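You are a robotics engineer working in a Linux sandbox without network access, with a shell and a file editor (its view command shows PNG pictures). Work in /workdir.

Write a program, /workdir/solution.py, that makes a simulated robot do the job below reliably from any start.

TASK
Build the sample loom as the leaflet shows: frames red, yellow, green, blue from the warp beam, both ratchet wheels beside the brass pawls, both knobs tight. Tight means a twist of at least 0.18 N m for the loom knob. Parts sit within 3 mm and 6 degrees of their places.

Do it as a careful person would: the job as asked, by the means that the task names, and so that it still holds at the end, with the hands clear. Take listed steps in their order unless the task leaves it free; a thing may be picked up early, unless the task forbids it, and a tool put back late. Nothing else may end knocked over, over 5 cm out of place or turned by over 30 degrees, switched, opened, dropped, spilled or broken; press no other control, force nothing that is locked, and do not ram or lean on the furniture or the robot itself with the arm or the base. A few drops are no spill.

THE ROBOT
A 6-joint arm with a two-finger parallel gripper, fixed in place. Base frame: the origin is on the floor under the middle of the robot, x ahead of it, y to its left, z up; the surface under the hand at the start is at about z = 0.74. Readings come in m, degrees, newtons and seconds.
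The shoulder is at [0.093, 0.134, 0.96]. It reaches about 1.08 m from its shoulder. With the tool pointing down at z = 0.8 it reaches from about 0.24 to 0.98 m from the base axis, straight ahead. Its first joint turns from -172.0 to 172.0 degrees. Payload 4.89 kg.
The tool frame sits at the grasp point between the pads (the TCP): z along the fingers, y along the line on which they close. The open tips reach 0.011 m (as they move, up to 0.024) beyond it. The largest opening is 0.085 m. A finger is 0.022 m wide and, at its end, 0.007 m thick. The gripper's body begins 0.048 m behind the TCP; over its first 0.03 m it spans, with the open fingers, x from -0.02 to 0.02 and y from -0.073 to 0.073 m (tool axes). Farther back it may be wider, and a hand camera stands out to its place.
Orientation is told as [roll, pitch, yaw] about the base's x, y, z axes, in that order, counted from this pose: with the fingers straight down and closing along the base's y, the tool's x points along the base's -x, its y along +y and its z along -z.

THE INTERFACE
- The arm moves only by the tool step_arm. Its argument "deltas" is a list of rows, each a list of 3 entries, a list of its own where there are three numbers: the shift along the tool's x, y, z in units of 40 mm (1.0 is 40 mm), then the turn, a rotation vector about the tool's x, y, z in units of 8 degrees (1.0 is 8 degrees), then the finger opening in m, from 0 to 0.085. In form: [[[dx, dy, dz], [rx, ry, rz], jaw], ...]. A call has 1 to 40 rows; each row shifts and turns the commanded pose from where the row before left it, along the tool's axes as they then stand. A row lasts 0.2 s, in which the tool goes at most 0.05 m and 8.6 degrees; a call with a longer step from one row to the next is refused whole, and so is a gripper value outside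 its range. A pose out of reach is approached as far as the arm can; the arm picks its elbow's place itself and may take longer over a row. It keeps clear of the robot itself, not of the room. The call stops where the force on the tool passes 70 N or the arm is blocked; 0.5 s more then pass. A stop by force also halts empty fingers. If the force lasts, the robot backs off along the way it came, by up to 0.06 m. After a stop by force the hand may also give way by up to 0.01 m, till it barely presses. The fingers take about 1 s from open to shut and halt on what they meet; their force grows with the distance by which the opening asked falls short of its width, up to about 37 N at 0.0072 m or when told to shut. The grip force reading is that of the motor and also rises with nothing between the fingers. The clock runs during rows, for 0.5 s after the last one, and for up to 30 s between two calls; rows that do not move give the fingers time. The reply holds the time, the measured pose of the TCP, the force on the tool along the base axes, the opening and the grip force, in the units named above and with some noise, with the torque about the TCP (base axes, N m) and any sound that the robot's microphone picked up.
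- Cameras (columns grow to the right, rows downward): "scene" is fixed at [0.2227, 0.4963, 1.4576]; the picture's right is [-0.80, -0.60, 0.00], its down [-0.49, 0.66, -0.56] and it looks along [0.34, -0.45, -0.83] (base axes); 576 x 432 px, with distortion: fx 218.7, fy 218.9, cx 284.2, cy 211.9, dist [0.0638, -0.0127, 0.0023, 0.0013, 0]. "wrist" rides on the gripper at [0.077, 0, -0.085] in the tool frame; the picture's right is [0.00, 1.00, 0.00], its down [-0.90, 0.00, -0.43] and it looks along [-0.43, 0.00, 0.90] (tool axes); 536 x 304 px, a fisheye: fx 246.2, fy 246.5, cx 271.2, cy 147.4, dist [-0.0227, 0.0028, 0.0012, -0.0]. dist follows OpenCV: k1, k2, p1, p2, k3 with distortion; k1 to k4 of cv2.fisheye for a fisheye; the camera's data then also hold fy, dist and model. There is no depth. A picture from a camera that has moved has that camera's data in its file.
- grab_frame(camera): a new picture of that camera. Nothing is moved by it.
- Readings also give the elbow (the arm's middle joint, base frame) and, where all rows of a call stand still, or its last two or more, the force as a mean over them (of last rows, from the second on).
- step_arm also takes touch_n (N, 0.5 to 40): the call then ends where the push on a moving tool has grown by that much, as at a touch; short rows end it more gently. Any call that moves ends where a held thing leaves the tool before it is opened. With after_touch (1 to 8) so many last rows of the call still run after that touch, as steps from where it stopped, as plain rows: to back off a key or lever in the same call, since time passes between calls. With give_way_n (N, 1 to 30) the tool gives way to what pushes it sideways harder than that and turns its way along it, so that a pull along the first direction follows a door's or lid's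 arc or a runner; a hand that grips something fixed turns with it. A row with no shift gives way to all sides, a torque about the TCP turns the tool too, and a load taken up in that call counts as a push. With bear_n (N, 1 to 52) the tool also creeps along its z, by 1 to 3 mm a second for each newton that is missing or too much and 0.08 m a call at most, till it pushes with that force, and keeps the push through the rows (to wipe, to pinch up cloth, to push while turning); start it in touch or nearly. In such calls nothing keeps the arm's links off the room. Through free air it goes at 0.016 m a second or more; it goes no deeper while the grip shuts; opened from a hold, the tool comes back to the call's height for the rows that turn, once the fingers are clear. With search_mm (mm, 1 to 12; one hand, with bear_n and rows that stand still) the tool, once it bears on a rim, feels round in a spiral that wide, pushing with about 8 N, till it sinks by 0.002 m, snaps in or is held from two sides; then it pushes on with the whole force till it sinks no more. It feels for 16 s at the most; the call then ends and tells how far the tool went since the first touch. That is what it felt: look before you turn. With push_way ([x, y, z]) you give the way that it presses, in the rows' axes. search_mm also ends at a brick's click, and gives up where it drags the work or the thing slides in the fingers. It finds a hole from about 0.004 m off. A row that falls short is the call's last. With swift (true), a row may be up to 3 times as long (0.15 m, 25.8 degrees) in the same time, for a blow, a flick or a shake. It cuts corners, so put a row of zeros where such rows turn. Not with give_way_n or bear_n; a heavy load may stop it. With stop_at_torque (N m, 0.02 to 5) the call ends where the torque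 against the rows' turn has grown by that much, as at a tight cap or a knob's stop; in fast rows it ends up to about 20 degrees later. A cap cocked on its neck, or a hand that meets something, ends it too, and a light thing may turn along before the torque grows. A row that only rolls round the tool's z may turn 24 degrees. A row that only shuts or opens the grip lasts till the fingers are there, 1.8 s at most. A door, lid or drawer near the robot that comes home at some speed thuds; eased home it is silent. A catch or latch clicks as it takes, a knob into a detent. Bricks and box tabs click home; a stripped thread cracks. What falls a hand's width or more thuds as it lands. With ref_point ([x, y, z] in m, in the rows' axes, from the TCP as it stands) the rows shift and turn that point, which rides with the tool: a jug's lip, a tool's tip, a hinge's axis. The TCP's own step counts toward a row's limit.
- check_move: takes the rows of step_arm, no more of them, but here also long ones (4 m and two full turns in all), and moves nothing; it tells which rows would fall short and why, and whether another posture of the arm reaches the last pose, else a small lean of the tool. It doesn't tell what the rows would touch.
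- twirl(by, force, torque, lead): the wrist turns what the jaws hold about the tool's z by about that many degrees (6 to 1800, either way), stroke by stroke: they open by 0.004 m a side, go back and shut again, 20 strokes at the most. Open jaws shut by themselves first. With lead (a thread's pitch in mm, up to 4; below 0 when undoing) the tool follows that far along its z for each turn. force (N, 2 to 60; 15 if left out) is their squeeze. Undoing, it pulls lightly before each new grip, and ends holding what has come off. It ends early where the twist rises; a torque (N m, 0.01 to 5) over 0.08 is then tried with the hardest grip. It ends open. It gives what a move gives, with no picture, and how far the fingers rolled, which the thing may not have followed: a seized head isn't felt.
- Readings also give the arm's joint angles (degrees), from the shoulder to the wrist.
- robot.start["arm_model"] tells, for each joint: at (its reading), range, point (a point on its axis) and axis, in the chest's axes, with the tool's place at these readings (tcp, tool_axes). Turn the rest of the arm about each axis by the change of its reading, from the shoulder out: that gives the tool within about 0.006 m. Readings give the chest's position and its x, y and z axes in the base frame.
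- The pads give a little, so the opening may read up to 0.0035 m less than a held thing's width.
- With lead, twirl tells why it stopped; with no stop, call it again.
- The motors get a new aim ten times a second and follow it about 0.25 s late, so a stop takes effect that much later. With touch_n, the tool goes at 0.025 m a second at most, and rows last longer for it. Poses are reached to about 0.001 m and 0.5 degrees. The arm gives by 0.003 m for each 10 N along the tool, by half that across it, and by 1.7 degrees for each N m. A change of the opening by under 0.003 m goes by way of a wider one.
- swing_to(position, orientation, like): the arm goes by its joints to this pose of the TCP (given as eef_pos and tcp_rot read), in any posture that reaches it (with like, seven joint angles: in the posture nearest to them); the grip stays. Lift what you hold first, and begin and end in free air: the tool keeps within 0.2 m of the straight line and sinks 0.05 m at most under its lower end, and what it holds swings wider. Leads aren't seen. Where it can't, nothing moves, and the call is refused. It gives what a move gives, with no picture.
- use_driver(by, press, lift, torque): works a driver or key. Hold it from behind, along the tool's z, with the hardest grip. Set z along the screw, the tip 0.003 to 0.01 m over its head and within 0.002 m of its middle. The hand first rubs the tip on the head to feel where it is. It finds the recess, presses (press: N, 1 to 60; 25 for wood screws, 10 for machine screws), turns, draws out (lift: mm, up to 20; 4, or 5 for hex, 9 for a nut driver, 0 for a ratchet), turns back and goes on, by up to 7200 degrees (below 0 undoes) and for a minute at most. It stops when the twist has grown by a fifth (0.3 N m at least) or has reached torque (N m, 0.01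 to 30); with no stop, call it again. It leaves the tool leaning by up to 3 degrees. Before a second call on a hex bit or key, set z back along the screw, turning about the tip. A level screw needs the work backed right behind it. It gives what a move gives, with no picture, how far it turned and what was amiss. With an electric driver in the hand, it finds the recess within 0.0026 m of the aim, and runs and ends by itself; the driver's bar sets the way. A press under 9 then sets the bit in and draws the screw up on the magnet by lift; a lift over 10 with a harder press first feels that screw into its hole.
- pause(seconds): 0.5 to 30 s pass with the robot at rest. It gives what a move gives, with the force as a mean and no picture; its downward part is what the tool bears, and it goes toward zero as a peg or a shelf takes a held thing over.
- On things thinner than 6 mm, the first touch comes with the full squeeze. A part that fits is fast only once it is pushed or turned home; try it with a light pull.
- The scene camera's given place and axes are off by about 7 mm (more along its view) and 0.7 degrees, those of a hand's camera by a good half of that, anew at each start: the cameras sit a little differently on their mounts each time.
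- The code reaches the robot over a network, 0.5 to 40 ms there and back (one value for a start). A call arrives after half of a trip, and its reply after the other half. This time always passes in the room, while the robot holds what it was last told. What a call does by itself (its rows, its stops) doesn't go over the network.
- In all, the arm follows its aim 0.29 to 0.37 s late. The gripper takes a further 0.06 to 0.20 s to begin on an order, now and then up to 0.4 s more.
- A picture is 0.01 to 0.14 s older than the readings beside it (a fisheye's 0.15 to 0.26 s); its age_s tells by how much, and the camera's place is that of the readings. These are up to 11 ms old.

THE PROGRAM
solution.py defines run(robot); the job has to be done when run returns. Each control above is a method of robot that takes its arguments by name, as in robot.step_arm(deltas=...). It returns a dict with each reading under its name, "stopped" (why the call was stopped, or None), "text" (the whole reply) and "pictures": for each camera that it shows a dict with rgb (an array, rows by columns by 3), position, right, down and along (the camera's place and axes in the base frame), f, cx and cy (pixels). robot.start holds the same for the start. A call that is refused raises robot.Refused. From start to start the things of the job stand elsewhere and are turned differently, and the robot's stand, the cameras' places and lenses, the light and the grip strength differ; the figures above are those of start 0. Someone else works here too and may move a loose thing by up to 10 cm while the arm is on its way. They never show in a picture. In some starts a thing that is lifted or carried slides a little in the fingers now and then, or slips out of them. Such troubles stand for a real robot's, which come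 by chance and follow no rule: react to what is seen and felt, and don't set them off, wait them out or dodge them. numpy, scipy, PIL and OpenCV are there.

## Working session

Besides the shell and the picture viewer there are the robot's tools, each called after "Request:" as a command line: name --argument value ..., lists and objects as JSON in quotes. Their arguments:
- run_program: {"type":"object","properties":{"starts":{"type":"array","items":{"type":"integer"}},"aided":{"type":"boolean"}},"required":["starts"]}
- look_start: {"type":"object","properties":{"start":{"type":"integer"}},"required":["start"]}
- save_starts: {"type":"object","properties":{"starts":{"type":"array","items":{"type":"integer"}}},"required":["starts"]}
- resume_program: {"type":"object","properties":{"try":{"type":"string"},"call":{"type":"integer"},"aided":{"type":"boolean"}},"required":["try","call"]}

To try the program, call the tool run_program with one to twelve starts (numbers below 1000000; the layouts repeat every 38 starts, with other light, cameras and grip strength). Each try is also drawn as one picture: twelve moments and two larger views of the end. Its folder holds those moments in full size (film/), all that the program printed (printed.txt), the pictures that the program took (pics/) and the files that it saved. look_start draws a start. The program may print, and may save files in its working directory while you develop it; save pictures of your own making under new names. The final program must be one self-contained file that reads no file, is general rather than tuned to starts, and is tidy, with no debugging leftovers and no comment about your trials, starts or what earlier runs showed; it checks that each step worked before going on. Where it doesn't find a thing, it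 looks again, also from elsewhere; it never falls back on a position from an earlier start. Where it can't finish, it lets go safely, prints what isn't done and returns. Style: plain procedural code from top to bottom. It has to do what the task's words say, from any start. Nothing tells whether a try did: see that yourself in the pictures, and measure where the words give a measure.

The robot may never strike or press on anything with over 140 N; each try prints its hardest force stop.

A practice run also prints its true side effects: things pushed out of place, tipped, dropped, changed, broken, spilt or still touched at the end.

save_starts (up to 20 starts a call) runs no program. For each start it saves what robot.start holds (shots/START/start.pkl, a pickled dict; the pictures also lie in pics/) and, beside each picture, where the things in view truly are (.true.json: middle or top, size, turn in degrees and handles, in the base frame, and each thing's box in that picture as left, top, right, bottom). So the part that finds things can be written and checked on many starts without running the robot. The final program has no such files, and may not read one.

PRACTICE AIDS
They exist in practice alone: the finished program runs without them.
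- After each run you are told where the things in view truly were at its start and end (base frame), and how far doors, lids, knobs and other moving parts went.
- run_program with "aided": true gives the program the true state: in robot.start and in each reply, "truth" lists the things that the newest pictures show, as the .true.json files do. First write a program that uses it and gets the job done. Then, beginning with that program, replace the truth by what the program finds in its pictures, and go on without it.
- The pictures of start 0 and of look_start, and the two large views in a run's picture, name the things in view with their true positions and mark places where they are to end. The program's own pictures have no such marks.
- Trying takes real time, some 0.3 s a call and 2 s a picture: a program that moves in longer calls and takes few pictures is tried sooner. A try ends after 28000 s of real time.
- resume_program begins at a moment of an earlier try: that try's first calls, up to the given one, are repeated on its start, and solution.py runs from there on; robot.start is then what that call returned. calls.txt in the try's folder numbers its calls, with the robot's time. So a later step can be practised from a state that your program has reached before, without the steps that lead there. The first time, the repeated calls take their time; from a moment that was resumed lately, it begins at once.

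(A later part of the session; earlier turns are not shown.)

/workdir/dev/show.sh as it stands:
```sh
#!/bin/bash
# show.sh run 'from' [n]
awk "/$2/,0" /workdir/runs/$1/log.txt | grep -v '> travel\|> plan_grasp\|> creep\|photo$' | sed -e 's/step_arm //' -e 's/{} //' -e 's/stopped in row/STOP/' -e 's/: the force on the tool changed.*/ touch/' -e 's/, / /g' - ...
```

Request:
run_program --starts '[0,41,5,9,14,17,19,54]' --aided true

```text
start 0: the program ran to its end; ended at 1244 s after 482 calls; force stops 0; side effects: none; picture: runs/017_start0/film.png
truly, at the start (base frame, m): loom frame middle [0.486, -0.298, 0.808], turned -73.0 degrees; red heddle frame middle [0.726, -0.153, 0.793], turned -127.0 degrees; yellow heddle frame middle [0.806, -0.048, 0.793], turned -127.0 degrees; green heddle frame middle [0.699, -0.188, 0.793], turned -127.0 degrees; blue heddle frame middle [0.779, -0.083, 0.793], turned -127.0 degrees; reed middle [0.752, -0.118, 0.785], turned -127.0 degrees; warp beam middle [0.36, -0.486, 0.773], turned -133.0 degrees; take-up roller middle [0.168, -0.559, 0.763], turned 88.0 degrees; cross beam middle [0.657, -0.045, 0.758], turned -37.0 degrees; cross beam middle [0.609, -0.009, 0.758], turned -37.0 degrees; reed rail middle [0.263, -0.548, 0.757], turned 38.0 degrees; castle board middle [0.227, -0.685, 0.753], turned 41.0 degrees; loom knob middle [0.185, -0.326, 0.749], turned 16.0 degrees; loom knob middle [0.072, -0.455, 0.749], turned -55.0 degrees; shaft board middle [0.697, -0.075, 0.756], turned -127.0 degrees
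truly, at the end (base frame, m): loom frame middle [0.486, -0.298, 0.808], turned -73.0 degrees; red heddle frame middle [0.474, -0.255, 0.812], turned -73.0 degrees; yellow heddle frame middle [0.48, -0.274, 0.812], turned -73.0 degrees; green heddle frame middle [0.487, -0.293, 0.812], turned -73.0 degrees; blue heddle frame middle [0.491, -0.312, 0.812], turned -73.0 degrees; reed middle [0.506, -0.357, 0.804], turned -73.0 degrees; warp beam middle [0.456, -0.203, 0.785], turned -73.0 degrees; cross beam middle [0.447, -0.164, 0.831], turned -73.0 degrees; cross beam middle [0.528, -0.431, 0.831], turned -73.0 degrees; reed rail middle [0.506, -0.358, 0.846], turned 107.0 degrees; castle board middle [0.484, -0.283, 0.864], turned 107.0 degrees; loom knob middle [0.412, -0.305, 0.879], turned 153.0 degrees; loom knob middle [0.554, -0.262, 0.879], turned 68.0 degrees; beam board middle [0.261, -0.528, 0.76], turned -133.0 degrees; loom leaflet middle [0.748, -0.531, 0.873], turned -122.0 degrees; shaft board middle [0.697, -0.075, 0.756], turned -127.0 degrees
blue heddle frame: it does not go in
reed: it is no longer where it was

start 41: the program ran to its end; ended at 1062 s after 368 calls; force stops 0; side effects: none; picture: runs/017_start41/film.png
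truly, at the start (base frame, m): loom frame middle [0.548, -0.308, 0.808], turned -34.0 degrees; red heddle frame middle [0.8, -0.141, 0.793], turned -135.0 degrees; yellow heddle frame middle [0.893, -0.047, 0.793], turned -135.0 degrees; green heddle frame middle [0.769, -0.172, 0.793], turned -135.0 degrees; blue heddle frame middle [0.862, -0.078, 0.793], turned -135.0 degrees; reed middle [0.831, -0.11, 0.785], turned -135.0 degrees; warp beam middle [0.449, -0.475, 0.773], turned -138.0 degrees; take-up roller middle [0.202, -0.62, 0.758], turned 172.0 degrees; cross beam middle [0.746, -0.025, 0.758], turned -45.0 degrees; cross beam middle [0.66, 0.072, 0.749], turned -39.0 degrees; reed rail middle [0.355, -0.562, 0.757], turned -138.0 degrees; castle board middle [0.305, -0.607, 0.755], turned -138.0 degrees; loom knob middle [0.267, -0.4, 0.758], turned 121.0 degrees; loom knob middle [0.117, -0.535, 0.749], turned 55.0 degrees; beam board middle [0.347, -0.508, 0.76], turned -138.0 degrees
truly, at the end (base frame, m): loom frame middle [0.548, -0.307, 0.808], turned -34.0 degrees; red heddle frame middle [0.512, -0.28, 0.812], turned 146.0 degrees; yellow heddle frame middle [0.528, -0.291, 0.812], turned 146.0 degrees; green heddle frame middle [0.545, -0.302, 0.812], turned 145.0 degrees; reed middle [0.6, -0.341, 0.804], turned 146.0 degrees; warp beam middle [0.465, -0.251, 0.785], turned -34.0 degrees; cross beam middle [0.434, -0.227, 0.831], turned -34.0 degrees; cross beam middle [0.664, -0.385, 0.831], turned -35.0 degrees; reed rail middle [0.601, -0.341, 0.846], turned -35.0 degrees; castle board middle [0.537, -0.297, 0.864], turned -34.0 degrees; loom knob middle [0.495, -0.358, 0.879], turned -48.0 degrees; loom knob middle [0.578, -0.236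, 0.879], turned -167.0 degrees; beam board middle [0.347, -0.508, 0.76], turned -138.0 degrees; loom leaflet middle [0.811, -0.537, 0.873], turned -134.0 degrees

start 5: the program ran to its end; ended at 1126 s after 416 calls; force stops 0; side effects: none; picture: runs/017_start5/film.png
truly, at the start (base frame, m): loom frame middle [0.535, -0.399, 0.808], turned 15.0 degrees; red heddle frame middle [0.764, -0.247, 0.793], turned -135.0 degrees; yellow heddle frame middle [0.858, -0.154, 0.793], turned -135.0 degrees; green heddle frame middle [0.733, -0.278, 0.793], turned -135.0 degrees; blue heddle frame middle [0.827, -0.185, 0.793], turned -135.0 degrees; reed middle [0.795, -0.216, 0.785], turned -135.0 degrees; warp beam middle [0.387, -0.579, 0.773], turned -134.0 degrees; take-up roller middle [0.227, -0.771, 0.769], turned -145.0 degrees; cross beam middle [0.711, -0.131, 0.758], turned -45.0 degrees; cross beam middle [0.641, -0.07, 0.758], turned 103.0 degrees; reed rail middle [0.3, -0.673, 0.757], turned -134.0 degrees; castle board middle [0.178, -0.771, 0.752], turned 150.0 degrees; loom knob middle [0.272, -0.513, 0.758], turned -143.0 degrees; loom knob middle [0.085, -0.602, 0.752], turned 160.0 degrees; beam board middle [0.288, -0.62, 0.76], turned -134.0 degrees
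truly, at the end (base frame, m): loom frame middle [0.534, -0.399, 0.808], turned 15.0 degrees; red heddle frame middle [0.49, -0.407, 0.812], turned -165.0 degrees; blue heddle frame middle [0.548, -0.393, 0.812], turned -165.0 degrees; reed middle [0.595, -0.381, 0.804], turned -165.0 degrees; warp beam middle [0.438, -0.423, 0.785], turned 15.0 degrees; take-up roller middle [0.634, -0.372, 0.785], turned 15.0 degrees; cross beam middle [0.669, -0.361, 0.831], turned 15.0 degrees; cross beam middle [0.399, -0.432, 0.831], turned 15.0 degrees; reed rail middle [0.595, -0.381, 0.846], turned -165.0 degrees; castle board middle [0.52, -0.4, 0.864], turned -165.0 degrees; loom knob middle [0.501, -0.329, 0.879], turned -110.0 degrees; loom knob middle [0.538, -0.472, 0.879], turned -29.0 degrees; loom leaflet middle [0.787, -0.639, 0.873], turned -123.0 degrees; beam board middle [0.288, -0.62, 0.76], turned -134.0 degrees; shaft board middle [0.746, -0.166, 0.756], turned -135.0 degrees

start 9: the program ran to its end; ended at 1213 s after 451 calls; force stops 0; side effects: none; picture: runs/017_start9/film.png
truly, at the start (base frame, m): loom frame middle [0.504, -0.361, 0.808], turned 117.0 degrees; red heddle frame middle [0.747, -0.174, 0.793], turned -130.0 degrees; yellow heddle frame middle [0.832, -0.073, 0.793], turned -130.0 degrees; green heddle frame middle [0.718, -0.208, 0.793], turned -130.0 degrees; blue heddle frame middle [0.804, -0.107, 0.793], turned -130.0 degrees; reed middle [0.775, -0.141, 0.785], turned -130.0 degrees; warp beam middle [0.393, -0.509, 0.773], turned -135.0 degrees; take-up roller middle [0.297, -0.574, 0.763], turned 71.0 degrees; cross beam middle [0.684, -0.063, 0.758], turned -40.0 degrees; cross beam middle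 [0.624, -0.049, 0.758], turned -52.0 degrees; reed rail middle [0.098, -0.67, 0.748], turned -130.0 degrees; castle board middle [0.228, -0.661, 0.755], turned 48.0 degrees; loom knob middle [0.219, -0.427, 0.758], turned 109.0 degrees; loom knob middle [0.12, -0.534, 0.758], turned 135.0 degrees; beam board middle [0.293, -0.548, 0.76], turned -135.0 degrees
truly, at the end (base frame, m): loom frame middle [0.504, -0.361, 0.808], turned 117.0 degrees; green heddle frame middle [0.504, -0.367, 0.812], turned 117.0 degrees; blue heddle frame middle [0.496, -0.349, 0.812], turned 117.0 degrees; reed middle [0.475, -0.306, 0.804], turned 117.0 degrees; warp beam middle [0.549, -0.451, 0.785], turned 117.0 degrees; take-up roller middle [0.454, -0.271, 0.785], turned 82.0 degrees; cross beam middle [0.566, -0.487, 0.831], turned -63.0 degrees; cross beam middle [0.44, -0.238, 0.831], turned -63.0 degrees; reed rail middle [0.474, -0.307, 0.846], turned -63.0 degrees; castle board middle [0.51, -0.376, 0.864], turned 117.0 degrees; loom knob middle [0.575, -0.342, 0.879], turned -59.0 degrees; loom knob middle [0.443, -0.409, 0.879], turned -23.0 degrees; loom leaflet middle [0.796, -0.565, 0.873], turned -129.0 degrees; shaft board middle [0.721, -0.096, 0.756], turned -130.0 degrees; beam board middle [0.294, -0.548, 0.76], turned -135.0 degrees
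take-up roller: it is no longer where it was

start 14: the program ran to its end; ended at 1377 s after 595 calls; force stops 0; side effects: none; picture: runs/017_start14/film.png
truly, at the start (base frame, m): loom frame middle [0.535, -0.293, 0.808], turned 130.0 degrees; red heddle frame middle [0.777, -0.186, 0.793], turned -132.0 degrees; yellow heddle frame middle [0.865, -0.087, 0.793], turned -132.0 degrees; green heddle frame middle [0.748, -0.219, 0.793], turned -132.0 degrees; blue heddle frame middle [0.836, -0.12, 0.793], turned -132.0 degrees; reed middle [0.807, -0.153, 0.785], turned -132.0 degrees; warp beam middle [0.418, -0.517, 0.773], turned -133.0 degrees; take-up roller middle [0.547, -0.609, 0.754], turned 140.0 degrees; cross beam middle [0.717, -0.074, 0.758], turned -42.0 degrees; cross beam middle [0.663, -0.063, 0.758], turned -43.0 degrees; reed rail middle [0.142, -0.692, 0.748], turned 17.0 degrees; castle board middle [0.362, -0.679, 0.755], turned -147.0 degrees; loom knob middle [0.281, -0.497, 0.758], turned -52.0 degrees; loom knob middle [0.092, -0.507, 0.749], turned -5.0 degrees
truly, at the end (base frame, m): loom frame middle [0.535, -0.293, 0.808], turned 131.0 degrees; green heddle frame middle [0.538, -0.297, 0.812], turned 130.0 degrees; blue heddle frame middle [0.525, -0.282, 0.812], turned 130.0 degrees; reed middle [0.493, -0.247, 0.804], turned 131.0 degrees; warp beam middle [0.599, -0.369, 0.785], turned 130.0 degrees; take-up roller middle [0.467, -0.216, 0.785], turned -49.0 degrees; cross beam middle [0.444, -0.188, 0.831], turned -49.0 degrees; cross beam middle [0.625, -0.4, 0.831], turned -50.0 degrees; reed rail middle [0.494, -0.246, 0.846], turned 130.0 degrees; castle board middle [0.543, -0.306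, 0.864], turned -49.0 degrees; loom knob middle [0.487, -0.353, 0.879], turned 27.0 degrees; loom knob middle [0.6, -0.257, 0.879], turned -139.0 degrees; shaft board middle [0.754, -0.107, 0.756], turned -132.0 degrees; loom leaflet middle [0.757, -0.597, 0.873], turned -143.0 degrees
yellow heddle frame: it does not go in
green heddle frame: it does not go in
reed rail: it slipped out of the fingers

start 17: the program ran to its end; ended at 1439 s after 574 calls; force stops 0; side effects: none; picture: runs/017_start17/film.png
truly, at the start (base frame, m): loom frame middle [0.546, -0.22, 0.808], turned 117.0 degrees; red heddle frame middle [0.754, -0.094, 0.793], turned -137.0 degrees; yellow heddle frame middle [0.85, -0.004, 0.793], turned -137.0 degrees; green heddle frame middle [0.722, -0.124, 0.793], turned -137.0 degrees; blue heddle frame middle [0.818, -0.034, 0.793], turned -137.0 degrees; reed middle [0.786, -0.064, 0.785], turned -137.0 degrees; warp beam middle [0.402, -0.355, 0.761], turned 41.0 degrees; take-up roller middle [0.343, -0.519, 0.773], turned -135.0 degrees; cross beam middle [0.704, 0.023, 0.758], turned -47.0 degrees; cross beam middle [0.663, 0.067, 0.758], turned -47.0 degrees; reed rail middle [0.303, -0.561, 0.757], turned -135.0 degrees; castle board middle [0.154, -0.622, 0.752], turned 94.0 degrees; loom knob middle [0.312, -0.244, 0.749], turned -112.0 degrees; loom knob middle [0.202, -0.435, 0.758], turned 3.0 degrees; beam board middle [0.293, -0.508, 0.76], turned -135.0 degrees; loom leaflet middle [0.792, -0.482, 0.873], turned -135.0 degrees
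truly, at the end (base frame, m): loom frame middle [0.546, -0.22, 0.808], turned 117.0 degrees; green heddle frame middle [0.546, -0.224, 0.812], turned 117.0 degrees; blue heddle frame middle [0.538, -0.207, 0.812], turned 117.0 degrees; reed middle [0.516, -0.165, 0.804], turned 117.0 degrees; warp beam middle [0.591, -0.309, 0.785], turned 117.0 degrees; take-up roller middle [0.498, -0.129, 0.785], turned 117.0 degrees; cross beam middle [0.609, -0.344, 0.831], turned -63.0 degrees; cross beam middle [0.48, -0.096, 0.831], turned -63.0 degrees; reed rail middle [0.515, -0.164, 0.846], turned -63.0 degrees; castle board middle [0.552, -0.234, 0.864], turned 117.0 degrees; loom knob middle [0.616, -0.2, 0.879], turned 69.0 degrees; loom knob middle [0.485, -0.268, 0.879], turned -67.0 degrees; shaft board middle [0.738, -0.013, 0.756], turned -137.0 degrees; loom leaflet middle [0.792, -0.482, 0.873], turned -135.0 degrees
yellow heddle frame: it does not go in

start 19: the program ran to its end; ended at 410 s after 204 calls; force stops 0; side effects: loom green is still touched; loom yellow is still touched; picture: runs/017_start19/film.png
truly, at the start (base frame, m): loom frame middle [0.453, -0.457, 0.808], turned -161.0 degrees; red heddle frame middle [0.658, -0.282, 0.793], turned -135.0 degrees; yellow heddle frame middle [0.752, -0.189, 0.793], turned -135.0 degrees; green heddle frame middle [0.627, -0.313, 0.793], turned -135.0 degrees; blue heddle frame middle [0.721, -0.22, 0.793], turned -135.0 degrees; reed middle [0.689, -0.251, 0.785], turned -135.0 degrees; warp beam middle [0.285, -0.623, 0.773], turned -134.0 degrees; take-up roller middle [0.003, -0.918, 0.755], turned 35.0 degrees; cross beam middle [0.605, -0.166, 0.758], turned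 -45.0 degrees; cross beam middle [0.562, -0.124, 0.758], turned -45.0 degrees; reed rail middle [0.25, -0.766, 0.757], turned -140.0 degrees; castle board middle [0.164, -0.852, 0.753], turned 127.0 degrees; loom knob middle [0.086, -0.524, 0.749], turned 117.0 degrees; loom knob middle [0.1, -0.705, 0.758], turned 129.0 degrees; shaft board middle [0.64, -0.202, 0.756], turned -135.0 degrees
truly, at the end (base frame, m): loom frame middle [0.453, -0.457, 0.808], turned -161.0 degrees; red heddle frame middle [0.495, -0.445, 0.812], turned -161.0 degrees; yellow heddle frame middle [0.477, -0.451, 0.812], turned -161.0 degrees; green heddle frame middle [0.458, -0.456, 0.812], turned -162.0 degrees; blue heddle frame middle [0.721, -0.22, 0.793], turned -135.0 degrees; reed middle [0.689, -0.251, 0.785], turned -135.0 degrees; warp beam middle [0.548, -0.426, 0.785], turned -161.0 degrees; take-up roller middle [0.355, -0.489, 0.785], turned 18.0 degrees; cross beam middle [0.605, -0.166, 0.758], turned -45.0 degrees; cross beam middle [0.562, -0.124, 0.758], turned -45.0 degrees; reed rail middle [0.25, -0.766, 0.757], turned -140.0 degrees; castle board middle [0.164, -0.852, 0.753], turned 127.0 degrees; loom knob middle [0.086, -0.524, 0.749], turned 117.0 degrees; loom knob middle [0.1, -0.705, 0.758], turned 129.0 degrees; loom leaflet middle [0.67, -0.682, 0.873], turned -130.0 degrees; shaft board middle [0.64, -0.202, 0.756], turned -135.0 degrees
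green heddle frame: it does not go in
green heddle frame: there is no clear way
green heddle frame: there is no clear way
green heddle frame: there is no clear way
green heddle frame: there is no clear way
green heddle frame: there is no clear way
green heddle frame: there is no clear way
green heddle frame: there is no clear way
ob, item)
    ~~~~~~~~^^^^^^^^^^^
  File "solution.py", line 1384, in build_in
    raise Setback(f"the {item.name} could not be put in")
<run_path>.Setback: the green heddle frame could not be put in

start 54: the program ran to its end; ended at 60 s after 21 calls; force stops 0; side effects: none; picture: runs/017_start54/film.png
truly, at the start (base frame, m): loom frame middle [0.439, -0.642, 0.808], turned 116.0 degrees; red heddle frame middle [0.672, -0.445, 0.793], turned -138.0 degrees; yellow heddle frame middle [0.771, -0.357, 0.793], turned -138.0 degrees; green heddle frame middle [0.639, -0.474, 0.793], turned -138.0 degrees; blue heddle frame middle [0.738, -0.387, 0.793], turned -138.0 degrees; reed middle [0.705, -0.416, 0.785], turned -138.0 degrees; warp beam middle [0.299, -0.777, 0.773], turned -132.0 degrees; take-up roller middle [0.107, -0.979, 0.768], turned -39.0 degrees; cross beam middle [0.625, -0.326, 0.758], turned -48.0 degrees; cross beam middle [0.585, -0.282, 0.758], turned -48.0 degrees; reed rail middle [0.215, -0.874, 0.757], turned -132.0 degrees; castle board middle [0.17, -0.982, 0.754], turned -160.0 degrees; loom knob middle [0.104, -0.722, 0.758], turned -94.0 degrees; loom knob middle [0.056, -0.77, 0.758], turned -72.0 degrees; beam board middle [0.201, -0.822, 0.76], turned -132.0 degrees
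truly, at the end (base frame, m): loom frame middle [0.439, -0.642, 0.808], turned 116.0 degrees; red heddle frame middle [0.672, -0.445, 0.793], turned -138.0 degrees; yellow heddle frame middle [0.771, -0.357, 0.793], turned -138.0 degrees; green heddle frame middle [0.639, -0.474, 0.793], turned -138.0 degrees; blue heddle frame middle [0.738, -0.387, 0.793], turned -138.0 degrees; reed middle [0.705, -0.416, 0.785], turned -138.0 degrees; warp beam middle [0.299, -0.777, 0.773], turned -132.0 degrees; take-up roller middle [0.107, -0.979, 0.768], turned -39.0 degrees; cross beam middle [0.625, -0.326, 0.758], turned -48.0 degrees; cross beam middle [0.585, -0.282, 0.758], turned -48.0 degrees; reed rail middle [0.215, -0.874, 0.757], turned -132.0 degrees; castle board middle [0.17, -0.982, 0.754], turned -160.0 degrees; loom knob middle [0.104, -0.722, 0.758], turned -94.0 degrees; loom knob middle [0.056, -0.77, 0.758], turned -72.0 degrees
 return follow(job, line(job, job.aim, goal, step), **options)
  File "solution.py", line 786, in follow
    raise Setback("the arm does not get there")
<run_path>.Setback: the arm does not get there
```

```bash
cd /workdir; for r in runs/017_*; do echo $r $(tail -1 $r/log.txt); done; W=200 dev/show.sh 017_start54 'calibrate' 30 | tail -22 | head -12;  W=210 dev/show.sh 017_start19 'put_in green' 60
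```

```text
runs/017_start0 real 2193s cpu 217s calls 482 pics 131
runs/017_start14 real 2301s cpu 174s calls 595 pics 146
runs/017_start17 real 2458s cpu 277s calls 574 pics 154
runs/017_start19 real 935s cpu 130s calls 204 pics 53
runs/017_start41 real 1883s cpu 199s calls 368 pics 115
runs/017_start5 real 1995s cpu 166s calls 416 pics 113
runs/017_start54 real 114s cpu 20s calls 21 pics 10
runs/017_start9 real 2145s cpu 277s calls 451 pics 136
 #13 rows 30 t 51.6 p [ 582.4 -389.7 1079.7] r [-0.2 5.2 -33.6] F [-0.3 0.0 0.5] T [0.02 -0.01 -0.04] gap 85.2 0.1 
 #15 rows 7 t 53.8 p [ 432.2 -209.2 1079.6] r [-0.1 5.1 -25.5] F [-0.6 -0.2 0.3] T [0.01 0.0 -0.02] gap 85.2 0.0 
 #17 rows 8 t 56.2 p [ 268.4 -397.1 1079.8] r [0.0 5.1 -55.7] F [0.1 0.6 -0.2] T [-0.01 0.05 0.02] gap 85.2 0.1 
 #19 rows 6 t 58.1 p [ 100.5 -468.7 1080.7] r [-0.1 5.1 -77.9] F [0.3 -0.7 -0.1] T [0.01 0.04 0.03] gap 85.2 0.0 
 #21 rows 6 t 59.7 p [ -17.1 -471.4 1081.1] r [0.2 5.0 -91.9] F [-0.1 0.5 -0.2] T [0.04 0.0 -0.01] gap 85.2 0.0 
 !! Setback survey the arm does not get there
 !! Setback get_bearings the arm does not get there
Traceback (most recent call last):
 File "solution.py" line 1463 in run
 try: (globals().get('dev_run') or _run)(_Robot(robot))
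 ~~~~~~~~~~~~~~~~~~~~~~~~~~~~~~~~~~^^^^^^^^^^^^^^^
 File "solution.py" line 1389 in run
> put_in green heddle frame
 #131 rows 18 t 288.9 p [ 452.1 -444.1 982.2] r [0.3 0.7 -71.5] F [-0.1 0.1 0.4] T [-0.01 0.0 0.0] gap 7.9 25.1 
 loom q 0.75 [ 453.3 -459.3 740. ] yaw -161.43 tilt 0.0 truth d [ 0.31 -2.29 0. ] dyaw -0.4 tilt 0
 #133 rows 4 t 290.7 p [ 453.6 -444.6 958.5] r [0.3 0.7 -71.5] F [-0.3 0.5 0.5] T [-0.01 -0.02 0.01] gap 7.9 26.3 
 grip q 0.78 [-14.08 0.22 46.36 0.1 -0.67 -0.01] truth d [0.55 0.38 3.18] dyaw -0.5 tilt 1
 loom q 0.73 [ 453.23 -459.09 740. ] yaw -161.46 tilt 0.0 truth d [ 0.24 -2.08 0. ] dyaw -0.5 tilt 0
 #135 rows 3 t 292.4 p [ 453.5 -444.6 948.5] r [0.3 0.7 -71.5] F [0.1 -0.1 -0.2] T [0.03 0.03 -0.02] gap 7.9 25.8 
 settled [ 0.15 0.46 0.04 -0.21 0.03 0.03]
 #136 rows 10 {'touch_n': 3.5} t 295.0 p [ 453.1 -444.2 939.2] r [-0.2 0.7 -71.5] F [0.1 1.2 -0.6] T [0.01 0.0 0.02] gap 7.9 25.7 
 #137 rows 20 {'touch_n': 9} t 299.7 p [ 453.4 -445. 863.4] r [-0.2 0.7 -71.5] F [-0.4 2.6 0.6] T [-0.04 -0.02 0.01] gap 7.9 25.8 
 #138 rows 9 {'touch_n': 5} t 301.2 p [ 453.5 -444.7 860.8] r [-0.2 0.6 -71.5] F [-0.9 0.7 -0.4] T [-0.05 -0.02 0.02] gap 7.9 25.5 STOP 5 touch
 #139 rows 7 {'touch_n': 5} t 302.4 p [ 453.5 -444.7 860.8] r [-0.2 0.6 -71.5] F [0.2 1.1 -0.2] T [-0.07 0.01 -0.01] gap 7.9 25.5 STOP 3 touch
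 #140 rows 11 t 305.2 p [ 453.1 -445.7 958.1] r [0.3 0.7 -71.5] F [0.1 0.2 -0.4] T [0.06 0.04 -0.01] gap 7.9 26.1 
 grip q 0.76 [-14.22 0.16 46.41 0.07 -0.93 0. ] truth d [0.16 0.31 2.66] dyaw -0.5 tilt 1
 loom q 0.75 [ 453.41 -458.94 740. ] yaw -161.47 tilt 0.0 truth d [ 0.42 -1.93 0. ] dyaw -0.5 tilt 0
 #142 rows 3 t 307.0 p [ 453. -445.7 948.6] r [0.3 0.7 -71.5] F [0.6 -0.2 -0.8] T [-0.02 0.0 0.01] gap 7.9 25.5 
 #143 rows 2 t 308.0 p [ 453.5 -444.1 948.6] r [0.3 0.7 -71.5] F [0.1 0.5 -0.2] T [0.0 0.02 0.0] gap 7.9 25.7 
 settled [ 0.22 0.35 -0.02 -0.24 -0.22 0.03]
 #144 rows 10 {'touch_n': 3.5} t 310.7 p [ 453.5 -443.8 938.8] r [0.3 1.2 -71.5] F [0.1 -0.3 -0.1] T [-0.03 -0.01 0.01] gap 7.9 25.5 
 #145 rows 20 {'touch_n': 9} t 315.4 p [ 454.1 -444.3 865. ] r [0.2 1.2 -71.5] F [0.6 0.5 -0.1] T [0.01 0.03 -0.01] gap 7.9 25.3 
 #146 rows 9 {'touch_n': 5} t 316.9 p [ 453.5 -444.9 861.5] r [0.2 1.1 -71.5] F [-0.2 -0.9 -0.5] T [-0.06 0.02 0.01] gap 7.9 25.8 STOP 5 touch
 #147 rows 7 {'touch_n': 5} t 318.3 p [ 453.5 -444.9 861.4] r [0.2 1.0 -71.5] F [0.0 0.9 0.3] T [-0.06 -0.03 -0.03] gap 7.9 25.8 STOP 4 touch
 #148 rows 11 t 321.1 p [ 455. -443.9 956.7] r [0.1 1.1 -71.4] F [0.5 -0.3 0.2] T [0.06 0.0 0.02] gap 7.9 25.9 
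 grip q 0.77 [-14.19 0.22 45.47 0.09 -1.12 0.03] truth d [-0.12 0.34 3.19] dyaw -0.4 tilt 1
 loom q 0.73 [ 453.25 -459.07 740. ] yaw -161.45 tilt 0.0 truth d [ 0.26 -2.06 0. ] dyaw -0.4 tilt 0
 #150 rows 3 t 322.9 p [ 454.6 -445.2 947.3] r [0.1 1.1 -71.4] F [0.5 0.3 -0.6] T [-0.01 0.0 -0.01] gap 7.9 25.6 
 #151 rows 2 t 323.9 p [ 453.7 -445.4 947.1] r [0.1 1.1 -71.4] F [-1.0 0.6 0.8] T [-0.04 -0.02 0.01] gap 7.9 26.4 
 settled [ 0.27 0.08 0.63 -0.02 -0.02 -0.02]
 #152 rows 10 {'touch_n': 3.5} t 326.6 p [ 453.4 -444.8 937.3] r [0.1 1.1 -71.4] F [-0.3 0.1 -0.8] T [0.0 0.04 0.03] gap 7.9 26.1 
 #153 rows 20 {'touch_n': 9} t 331.2 p [ 453.6 -445. 863.7] r [0.1 1.1 -71.5] F [-1.7 2.6 0.6] T [-0.07 0.0 -0.01] gap 7.9 26.0 
 #154 rows 9 {'touch_n': 5} t 332.7 p [ 453.5 -444.9 860.8] r [0.1 1.1 -71.4] F [0.5 0.0 -0.2] T [0.01 -0.01 0.0] gap 7.9 26.0 STOP 5 touch
 #155 rows 7 {'touch_n': 5} t 334.0 p [ 453.5 -444.9 860.8] r [0.1 1.1 -71.4] F [0.3 0.7 -0.9] T [0.0 0.01 0.02] gap 7.9 25.4 STOP 4 touch
 #156 rows 11 t 336.9 p [ 452.8 -446.1 957.5] r [0.1 1.1 -71.4] F [0.5 -0.1 -0.9] T [-0.01 0.0 0.01] gap 7.9 25.3 
 grip q 0.75 [-14.58 0.13 45.97 0.05 -1.47 0.03] truth d [-0.28 0.04 2.88] dyaw -0.4 tilt 0
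 loom q 0.73 [ 453.28 -458.85 740. ] yaw -161.45 tilt 0.0 truth d [ 0.29 -1.84 0. ] dyaw -0.5 tilt 0
 #158 rows 3 t 338.6 p [ 453.2 -444.1 948.1] r [0.1 1.1 -71.4] F [0.1 -0.5 -0.1] T [-0.02 0.01 0.0] gap 7.9 25.7 
 #159 rows 2 t 339.7 p [ 453.2 -444.2 948.3] r [0.1 1.1 -71.4] F [-1.1 0.0 -0.4] T [0.01 -0.03 -0.02] gap 7.9 26.0 
 #160 rows 2 t 340.7 p [ 453.7 -442.5 949. ] r [0.1 1.1 -71.4] F [0.1 -0.4 -1.0] T [0.03 0.01 -0.02] gap 7.9 25.7 
 #161 rows 2 t 341.8 p [ 451.8 -443.5 947.7] r [0.1 1.1 -71.4] F [-0.1 0.6 0.8] T [0.05 0.01 0.0] gap 7.9 25.5 
 settled [ 0.25 -1.27 0.55 -0.06 -0.36 -0.02]
 #162 rows 10 {'touch_n': 3.5} t 343.9 p [ 452.1 -444. 943.3] r [0.1 1.6 -71.4] F [1.0 0.0 0.1] T [-0.01 -0.01 -0.01] gap 7.9 25.7 STOP 8 touch
 #163 rows 6 {'touch_n': 3.5} t 345.2 p [ 452. -443.9 943.4] r [0.1 1.5 -71.4] F [0.2 -0.2 -0.2] T [-0.06 -0.04 -0.04] gap 7.9 25.4 STOP 4 touch
 #164 rows 3 t 346.4 p [ 453.1 -443.9 956.8] r [0.1 1.6 -71.4] F [0.1 -0.6 -0.7] T [-0.01 0.01 0.04] gap 7.9 25.3 
 grip q 0.74 [-14.52 0.16 45.65 0.06 -1.49 0.05] truth d [-0.35 0.65 3.06] dyaw -0.5 tilt 1
 loom q 0.73 [ 453.34 -459.1 740. ] yaw -161.46 tilt 0.0 truth d [ 0.36 -2.09 0. ] dyaw -0.5 tilt 0
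 #166 rows 3 t 348.1 p [ 452.8 -443.7 948. ] r [0.1 1.6 -71.4] F [-0.6 1.2 -0.2] T [-0.03 0.03 0.0] gap 7.9 26.2 
 #167 rows 2 t 349.2 p [ 452.7 -446. 947.8] r [0.1 1.6 -71.4] F [-0.5 -0.1 1.3] T [0.02 0.03 0.01] gap 7.9 25.8 
 #168 rows 2 t 350.2 p [ 452.7 -446. 947.8] r [0.1 1.6 -71.4] F [0.1 -0.2 -0.4] T [-0.01 -0.01 0.01] gap 7.9 25.4 
 #169 rows 2 t 351.3 p [ 453.8 -445.8 947.8] r [0.1 1.6 -71.4] F [0.0 -0.3 -0.5] T [-0.01 0.01 0.01] gap 7.9 25.8 
 settled [-0.71 0.73 0.22 -0.05 0.12 -0.01]
 #170 rows 10 {'touch_n': 3.5} t 354.0 p [ 453.7 -445.5 938. ] r [0.1 1.6 -71.4] F [-0.3 -0.1 -0.5] T [-0.04 0.01 0.0] gap 7.9 26.0 
 #171 rows 20 {'touch_n': 9} t 358.6 p [ 453.5 -445.1 864.7] r [0.1 1.1 -71.4] F [-0.8 4.0 0.4] T [-0.03 -0.02 0.02] gap 7.9 25.9 
 #172 rows 9 {'touch_n': 5} t 360.3 p [ 453.4 -445. 860.8] r [0.1 1.1 -71.4] F [-1.0 -0.2 0.7] T [-0.04 -0.03 0.03] gap 7.9 26.2 STOP 5 touch
 #173 rows 7 {'touch_n': 5} t 361.4 p [ 453.5 -445. 860.8] r [0.1 1.3 -71.4] F [-0.1 -0.5 0.9] T [0.04 -0.01 0.03] gap 7.9 25.1 STOP 3 touch
 #174 rows 11 t 364.2 p [ 454.1 -445.1 957.1] r [0.0 1.5 -71.4] F [-0.8 0.1 -0.7] T [0.0 0.03 -0.03] gap 7.9 25.8 
 grip q 0.78 [-14.52 0.19 45.21 0.08 -1.85 0.03] truth d [-0.34 0.05 2.91] dyaw -0.4 tilt 0
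 loom q 0.74 [ 453.12 -458.91 740. ] yaw -161.45 tilt 0.0 truth d [ 0.13 -1.9 0. ] dyaw -0.4 tilt 0
 #176 rows 3 t 365.9 p [ 454.4 -446.2 947.7] r [0.0 2.0 -71.4] F [-0.3 0.9 -0.8] T [-0.01 -0.01 -0.03] gap 7.9 26.1 
 #177 rows 2 t 367.0 p [ 455. -444.9 947.8] r [0.0 2.0 -71.4] F [0.2 0.6 0.3] T [-0.01 0.01 0.0] gap 7.9 25.8 
 #178 rows 2 t 368.1 p [ 455. -445. 947.7] r [0.0 2.0 -71.4] F [-0.2 -0.1 -0.6] T [0.01 0.0 0.02] gap 7.9 26.2 
```

View /workdir/runs/017_start0/film.png

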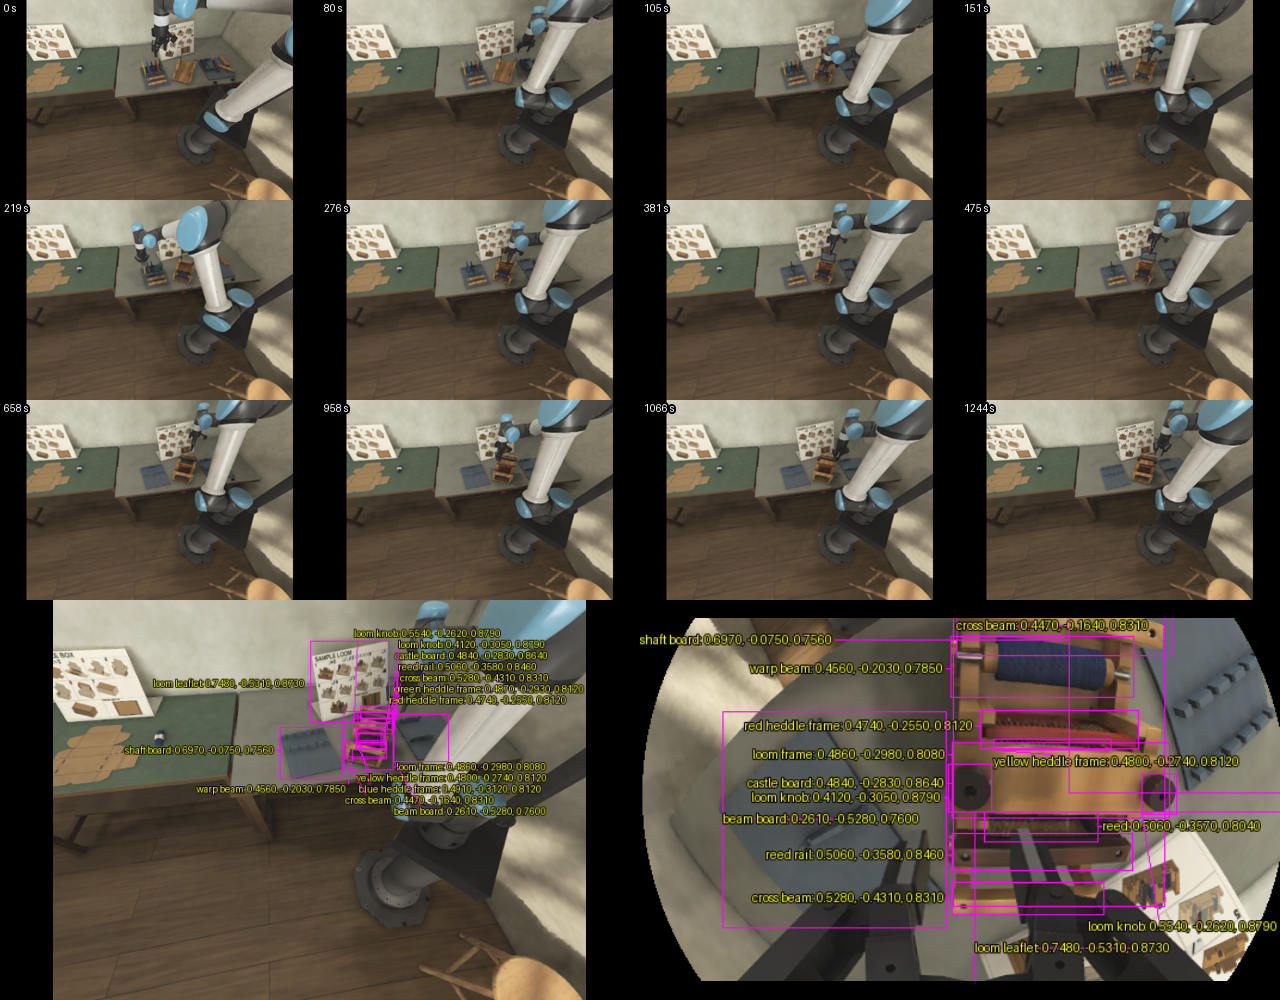

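```bash
cd /workdir && cat > dev/stats.py <<'E'
import re,sys,glob,numpy as np
np.set_printoptions(precision=1,suppress=True,linewidth=200)
num=lambda s:[float(x) for x in re.findall(r'-?\d+\.?\d*',s)]
rows={}
for r in sorted(glob.glob(f'/workdir/runs/{sys.argv[1]}_*')):
    item=None
    for l in open(r+'/log.txt'):
        m=re.match(r'\s*> (pick_up|put_in) (.*)',l)
        if m: item=m.group(2); d=rows.setdefault(item,{}).setdefault(r.split('_')[-1][5:],{}); stage=m.group(1); d['n']=d.get('n',0)
        if item is None: continue
        if 'grip q' in l and 'truth d' in l:
            d['g0' if stage=='pick_up' else 'g1']=(num(l.split('grip q')[1])[0],num(l.split('truth d')[1])[:3]); d['n']+=stage=='put_in'
        if l.lstrip().startswith('seat'):
            d['seat']=num(l.split(' q ')[1])[:7]; d['t']=num(l.split('truth d')[1])[:3] if 'truth d' in l else None
for item,rs in rows.items():
    print(item)
    for s,d in rs.items():
        g=lambda k: f"{d[k][0]:.2f} {np.array(d[k][1])}" if k in d else '-'
        print(f"  {s:>3} n{d['n']} g0 {g('g0'):24} g1 {g('g1'):24} seat", f"{d['seat'][0]:.2f} {np.array(d['seat'][1:])}" if 'seat' in d else '')
E
python3 dev/stats.py 017
```

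```text
warp beam
    0 n1 g0 0.52 [ 0.4 -0.2  0.2]    g1 0.48 [ 1.3  1.2 -0.2]    seat 0.73 [-0.6  0.   0.8  0.   1.5 -0.1]
   14 n1 g0 0.37 [ 1.3 -1.3 -1.4]    g1 0.42 [-2.3 -1.2 -0.3]    seat 0.73 [ 0.3 -0.4 -0.5  0.   0.7 -0. ]
   17 n1 g0 0.38 [-1.3  1.8 -1.4]    g1 0.37 [-2.  -1.6 -1. ]    seat 0.67 [ 0.9  0.2  0.4 -0.  -1.  -0.3]
   19 n1 g0 0.56 [ 1.2 -1.6  0.3]    g1 0.61 [ 0.5 -2.5  0. ]    seat 0.70 [ 0.2  0.6  1.1 -0.   1.5  0.1]
   41 n1 g0 0.38 [ 0.8 -0.9  0.3]    g1 0.47 [ 0.8  1.6 -0.6]    seat 0.72 [-0.1  0.5 -0.1  0.   0.9  0.2]
    5 n1 g0 0.50 [ 1.  -1.4 -0.8]    g1 0.44 [-0.4  2.5 -0.9]    seat 0.70 [ 0.1 -0.4  1.1 -0.   2.4 -0.1]
    9 n1 g0 0.52 [ 2.  -0.9  0.6]    g1 0.55 [-1.5 -1.3  0.6]    seat 0.74 [-0.8  0.6  0.2  0.   1.3 -0.1]
take-up roller
    0 n1 g0 0.50 [ 1.2 -0.5 -2.1]    g1 0.46 [ 1.5 -0.4 -2. ]    seat 0.59 [-0.2 -0.7 -1.5 -0.  -0.5  0.1]
   14 n1 g0 0.42 [ 0.7  1.4 -1.4]    g1 0.43 [-0.5  0.4 -3.5]    seat 0.51 [ 0.9 -0.8 -2.2  0.   0.2  0. ]
   17 n1 g0 0.58 [ 1.  -1.4 -1.4]    g1 0.49 [-1.1 -1.  -1.1]    seat 0.52 [-0.1  0.9 -0.8 -0.  -0.1 -0.1]
   19 n1 g0 0.42 [ 1.3 -2.3 -2.1]    g1 0.56 [ 1.8 -2.6 -2.1]    seat 0.60 [-0.3 -0.4 -2.3 -0.   0.  -0.2]
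   41 n1 g0 0.48 [-1.4 -1.1 -1.9]    g1 0.40 [ 1.7  1.8 -1.8]    seat 0.49 [ 1.1  0.8 -0.8 -0.  -0.1  0.2]
    5 n1 g0 0.48 [ 0.2 -1.4 -2.3]    g1 0.44 [-0.5  3.1 -1.8]    seat 0.62 [ 0.3 -1.2 -0.   0.   1.5  0.1]
    9 n1 g0 0.56 [ 0.5  0.1 -6.3]    g1 0.50 [ 0.5  0.5 -8. ]    seat 0.52 [ 2.6  0.1 -2.6 -0.   0.8 -0.2]
red heddle frame
    0 n1 g0 0.87 [-0.4  0.4 -1.6]    g1 0.87 [ 0.6  0.4 -2. ]    seat 0.86 [-0.6  0.6 -2.  -0.   1.1  0.2]
   14 n2 g0 0.96 [0.6 0.5 0.9]       g1 0.98 [-0.5 -0.1 -0.6]    seat 0.75 [ 2.  -0.6 -0.5  0.  -1.1  0. ]
   17 n1 g0 0.81 [-0.5  0.3  1.4]    g1 0.76 [ 0.8  0.3 -0.2]    seat 0.79 [-1.2  0.1  0.1  0.   1.   0.1]
   19 n1 g0 0.71 [-0.2  0.6  2.1]    g1 0.68 [0.8 0.7 2.2]       seat 0.68 [-1.3  0.1 -2.3 -0.   0.2 -0.1]
   41 n1 g0 0.83 [ 0.1  0.4 -1.4]    g1 0.82 [-0.2  0.3 -0.6]    seat 0.75 [-0.1 -0.2 -1.5  0.  -0.6  0.4]
    5 n1 g0 0.97 [ 0.1  0.6 -1.7]    g1 0.91 [ 0.1  0.5 -2.6]    seat 0.73 [-0.5  0.  -1.7 -0.  -0.3  0.2]
    9 n1 g0 0.85 [ 0.5 -0.1 -0.8]    g1 0.84 [ 0.8 -0.2 -1.6]    seat 0.83 [ 0.6  0.4 -1.2 -0.   0.7 -0.1]
yellow heddle frame
    0 n1 g0 0.91 [-1.2  0.5  1.1]    g1 0.92 [-1.1  0.1  0.7]    seat 0.80 [-1.9 -0.1 -1.4  0.  -0.2 -0.3]
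   14 n14 g0 0.99 [0.4 1.2 1.8]       g1 0.95 [-0.2 -0.   0.7]    seat 0.75 [ 2.4 -0.2  0.8  0.  -0.8 -0.1]
   17 n10 g0 0.79 [ 0.5 -0.  -0.1]    g1 0.78 [ 0.8 -0.3 -0.5]    seat 0.74 [-1.4 -0.2  0.3  0.   1.   0.2]
   19 n1 g0 0.79 [ 1.  -1.4  0.2]    g1 0.83 [ 0.3 -1.6 -0.9]    seat 0.98 [-1.4  0.2 -1.5  0.3  2.  -0.3]
   41 n1 g0 0.80 [0.3 0.  0.1]       g1 0.79 [-0.2 -0.1  0.5]    seat 0.89 [-0.6 -0.2 -0.3  0.   0.1 -0.1]
    5 n1 g0 0.95 [-0.   0.6 -1.9]    g1 1.00 [-0.1  0.7 -0.1]    seat 0.70 [-0.9 -0.1 -1.1  0.  -0.3 -0.1]
    9 n4 g0 0.93 [-0.1 -1.1  0.3]    g1 0.86 [-0.2 -0.4  0.5]    seat 0.92 [ 1.2 -0.5 -0.5 -0.2 -0.8 -0.1]
green heddle frame
    0 n1 g0 0.92 [-0.5 -0.4 -2.5]    g1 0.91 [-0.8 -0.1 -1. ]    seat 0.74 [-1.8 -0.  -1.4  0.   0.4 -0.1]
   14 n10 g0 0.96 [ 0.2 -0.3 -0.9]    g1 0.91 [-0.1  0.5 -2.2]    seat 0.74 [ 2.1  0.1 -0.7 -0.  -0.8  0.2]
   17 n5 g0 0.77 [ 1.1 -0.2 -0.4]    g1 0.79 [0.4 0.  0.7]       seat 0.61 [-1.4  0.5 -0.7  0.1  0.8 -0.2]
   19 n8 g0 0.74 [-0.1  0.6  2.2]    g1 0.78 [ 0.3 -0.2  3. ]    seat 
   41 n1 g0 0.79 [-0.5  1.1 -3.2]    g1 0.83 [ 0.8  0.3 -3.2]    seat 0.75 [-0.6  0.6 -1.7 -0.  -0.4  0.1]
    5 n2 g0 0.90 [-0.1  1.   1. ]    g1 0.98 [-0.4  0.8  1.2]    seat 0.71 [ 1.2  0.  -0.8  0.  -0.5 -0.4]
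    9 n1 g0 0.91 [1.1 0.8 0.2]       g1 0.95 [ 0.8 -1.4  0.6]    seat 0.78 [-1.9 -0.3 -0.7  0.1  0.6 -0. ]
blue heddle frame
    0 n11 g0 0.88 [-0.3  0.3  0.2]    g1 0.88 [-0.8 -0.5  1.6]    seat 0.81 [-1.7  0.1 -1.2  0.   0.2  0. ]
   14 n1 g0 0.90 [ 0.1  0.6 -0.2]    g1 0.87 [ 0.1  0.8 -1.7]    seat 0.80 [ 1.7 -0.   0.3 -0.  -1.1  0. ]
   17 n5 g0 0.76 [0.5 0.2 0.9]       g1 0.79 [ 0.   0.2 -0.3]    seat 0.76 [-1.8  0.2 -0.7  0.   1.   0.2]
   41 n1 g0 0.67 [ 0.  -0.  -3.4]    g1 0.74 [ 0.5  0.3 -1.7]    seat 0.87 [-1.9  0.4 -1.1 -0.   1.   0.2]
    5 n5 g0 0.89 [-0.   0.9  0.9]    g1 0.95 [0.2 0.9 0.9]       seat 0.67 [ 1.3  0.1  0.  -0.  -1.3  0.4]
    9 n2 g0 0.87 [0.6 0.1 0.6]       g1 0.81 [ 0.5 -1.  -1.5]    seat 0.79 [-2.5  0.2 -0.4 -0.   0.6  0.1]
reed
    0 n1 g0 0.66 [-2.4  2.   0.2]    g1 0.90 [-0.7  0.5  0.7]    seat 0.84 [ 0.1  0.3 -2.  -0.  -0.7  0.2]
   14 n1 g0 0.84 [-0.3  0.8 -1.8]    g1 0.94 [0.4 0.6 0.7]       seat 0.76 [-1.1  0.2  0.3 -0.  -1.4  0.5]
   17 n1 g0 0.51 [-1.3 -0.2 -1.4]    g1 0.80 [-0.5 -0.6 -2.7]    seat 0.87 [ 1.8  0.6 -1.3 -0.1  0.5 -0.1]
   41 n1 g0 0.62 [-0.9  1.7 -0.5]    g1 0.74 [ 0.5  1.2 -2.7]    seat 0.85 [-1.1  0.4 -1.4 -0.   0.2  0.2]
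    5 n1 g0 0.69 [ 1.   0.2 -1.2]    g1 0.86 [ 0.1  0.1 -1.2]    seat 0.73 [ 1.2  0.2 -2.  -0.  -0.2 -0.1]
    9 n1 g0 0.78 [ 0.9 -0.7 -1. ]    g1 0.93 [-0.4 -0.7 -0.3]    seat 0.73 [ 1.9  0.8 -1.7 -0.1  0.9 -0.1]
reed rail
    0 n1 g0 0.72 [-0.4  0.3 -1.7]    g1 0.58 [-0.3  0.3 -0.8]    seat 0.79 [-0.3 -0.1 -0.1 -0.  -0.4  0.1]
   14 n1 g0 0.75 [ 0.3 -0.  -1.3]    g1 0.60 [-0.4  0.6  0.3]    seat 0.70 [-0.5  0.3  1.8  0.  -1.1 -0. ]
   17 n1 g0 0.67 [ 0.1 -0.1 -1.5]    g1 0.73 [ 0.2 -0.5 -0.6]    seat 0.72 [-1.  -0.5  0.6 -0.  -0.2  0.2]
   41 n1 g0 0.70 [-0.2  0.5 -0.6]    g1 0.58 [-0.3  0.6 -1.1]    seat 0.74 [-0.1 -0.2  1.2 -0.   0.1 -0.3]
    5 n1 g0 0.76 [ 0.6  0.7 -1.4]    g1 0.64 [-0.   0.7 -0.9]    seat 0.85 [-0.5 -0.1 -0.   0.   0.5  0.2]
    9 n1 g0 0.74 [ 0.5 -1.  -0.9]    g1 0.64 [ 0.8 -0.7 -0.8]    seat 0.77 [ 0.1  0.7  1.1 -0.   0.6  0.1]
back cross beam
    0 n1 g0 0.73 [-1.3  0.  -1.1]    g1 0.68 [-0.8  0.1 -0.9]    seat 0.93 [ 0.8  0.2  0.  -0.   0.1  0.2]
   14 n1 g0 0.73 [-0.6  0.2 -0.8]    g1 0.75 [-0.3  0.5 -0.9]    seat 0.94 [-0.9  0.7  0.2 -0.  -0.2 -0.1]
   17 n1 g0 0.92 [ 0.3 -0.4 -0.5]    g1 0.83 [ 0.3 -0.3 -0.7]    seat 0.94 [-0.6  0.1  0.6 -0.   0.2 -0. ]
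   41 n1 g0 0.77 [-0.2  0.7 -1.5]    g1 0.78 [-0.6  0.3 -1.3]    seat 0.95 [ 0.3 -0.2 -0.7  0.  -0.4 -0.2]
    5 n1 g0 0.70 [-0.   1.1 -1.4]    g1 0.69 [ 0.   0.  -0.9]    seat 0.96 [-0.3 -0.8 -1.   0.1  0.6 -0.1]
    9 n1 g0 0.75 [ 0.5 -0.4 -1.1]    g1 0.75 [ 0.8 -0.5 -0.7]    seat 0.93 [-0.7  0.9 -0.8 -0.  -0.5  0. ]
front cross beam
    0 n1 g0 0.71 [-0.5 -0.1 -0.8]    g1 0.67 [-0.6  0.1 -1.3]    seat 0.96 [ 0.4  1.3 -0.5 -0.  -0.5 -0.1]
   14 n1 g0 0.70 [-0.1  0.7 -2. ]    g1 0.64 [-0.6  0.1 -2.3]    seat 0.86 [-0.8 -0.1 -0.9  0.   0.3 -0.2]
   17 n1 g0 0.90 [ 0.4  0.2 -0.2]    g1 0.74 [-0.  -0.3 -1.2]    seat 0.89 [-0.1  0.1  0.2  0.   0.1 -0.3]
   41 n1 g0 0.83 [-0.3  0.6 -1.5]    g1 0.85 [-0.5  0.2 -1.6]    seat 0.91 [ 0.  -0.2 -0.8 -0.  -0.5 -0.3]
    5 n1 g0 0.77 [-0.   0.8 -1.6]    g1 0.75 [-0.5  0.8 -1. ]    seat 0.86 [ 1.3  0.1 -0.1 -0.   0.3  0.2]
    9 n2 g0 0.71 [ 0.9 -0.5 -2.3]    g1 0.60 [ 0.9 -0.7 -1.8]    seat 0.91 [-0.7  0.7 -0.7 -0.  -0.3  0. ]
castle board
    0 n1 g0 0.87 [-0.1  0.4 -0.6]    g1 0.80 [-0.8  0.1 -1.3]    seat 0.95 [ 0.9 -0.3  0.   0.1  0.1 -0.1]
   14 n1 g0 0.86 [ 0.8  0.4 -0.6]    g1 0.74 [-0.1  0.2 -1. ]    seat 0.94 [ 0.9 -0.3  0.4  0.1 -0.1 -0. ]
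   17 n1 g0 0.84 [ 0.1  0.3 -1.1]    g1 0.72 [ 0.3 -0.5 -0.1]    seat 0.91 [-1.2  0.7  1.1  0.   0.3 -0. ]
   41 n1 g0 0.87 [-0.3  0.3 -0.8]    g1 0.76 [ 0.   0.5 -0.7]    seat 0.94 [ 0.2 -0.8 -0.1  0.3 -0.3 -0. ]
    5 n1 g0 0.81 [-0.5  0.8 -1.2]    g1 0.58 [-0.3  0.3 -1.1]    seat 0.84 [ 0.3 -0.6  0.2 -0.   0.6 -0.1]
    9 n1 g0 0.90 [ 0.1 -0.9 -1. ]    g1 0.85 [ 1.1 -0.7 -0.7]    seat 0.92 [-0.8  0.6 -0.1 -0.1 -0.2 -0.1]
first knob
    0 n1 g0 0.60 [-0.6 -0.8 -1.6]    g1 0.66 [ 0.9 -0.4 -1.4]    seat 0.69 [ 1.1 -0.4 -2.3 -0.   0.8 -0. ]
   14 n1 g0 0.56 [-0.1  0.3 -0.8]    g1 0.52 [ 0.4 -1.1 -2.2]    seat 0.62 [ 0.5  1.  -2.2 -0.  -0.  -0. ]
   17 n1 g0 0.44 [ 1.7 -0.9  1. ]    g1 0.62 [ 0.3 -1.  -1.3]    seat 0.74 [-0.5  1.1 -2.9  0.1  0.4  0. ]
   41 n1 g0 0.50 [-0.1 -0.1 -0.9]    g1 0.56 [ 0.9 -0.1 -0.7]    seat 0.70 [ 0.3 -0.6 -1.9  0.1  0.8 -0. ]
    5 n1 g0 0.43 [ 0.2  1.6 -1.3]    g1 0.76 [ 1.1 -0.3 -1.9]    seat 0.72 [-0.5 -0.4 -2.3 -0.  -0.3  0. ]
    9 n1 g0 0.70 [-0.2 -1.4 -1.7]    g1 0.59 [ 0.9 -1.3 -1.8]    seat 0.70 [ 0.1  0.1 -1.3  0.1  1.2  0. ]
second knob
    0 n1 g0 0.52 [ 0.2 -0.5 -1.5]    g1 0.67 [ 0.4 -0.8 -2. ]    seat 0.76 [ 0.1 -0.4 -1.3 -0.  -0.9 -0. ]
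   14 n1 g0 0.62 [-1.1 -0.4 -1.7]    g1 0.54 [ 0.8 -0.6 -2.7]    seat 0.62 [-0.4  0.8 -2.4 -0.  -0.3 -0. ]
   17 n1 g0 0.54 [ 1.1 -1.1 -1.4]    g1 0.59 [ 1.5 -1.5 -2.1]    seat 0.61 [-0.1  1.  -2.2  0.1 -0.3  0. ]
   41 n1 g0 0.56 [-0.9 -0.3 -0.8]    g1 0.63 [ 0.3 -0.8 -1.9]    seat 0.67 [-0.  -0.1 -0.7 -0.1  0.9  0. ]
    5 n1 g0 0.69 [ 1.6  0.4 -1.9]    g1 0.60 [ 1.6 -0.7 -2.5]    seat 0.67 [-1.1 -0.2 -2.1  0.1  0.8 -0. ]
    9 n1 g0 0.58 [ 0.9 -1.1 -1.7]    g1 0.51 [ 2.2 -1.  -2. ]    seat 0.61 [-0.2  0.2 -1.4  0.1 -0.1 -0. ]
```

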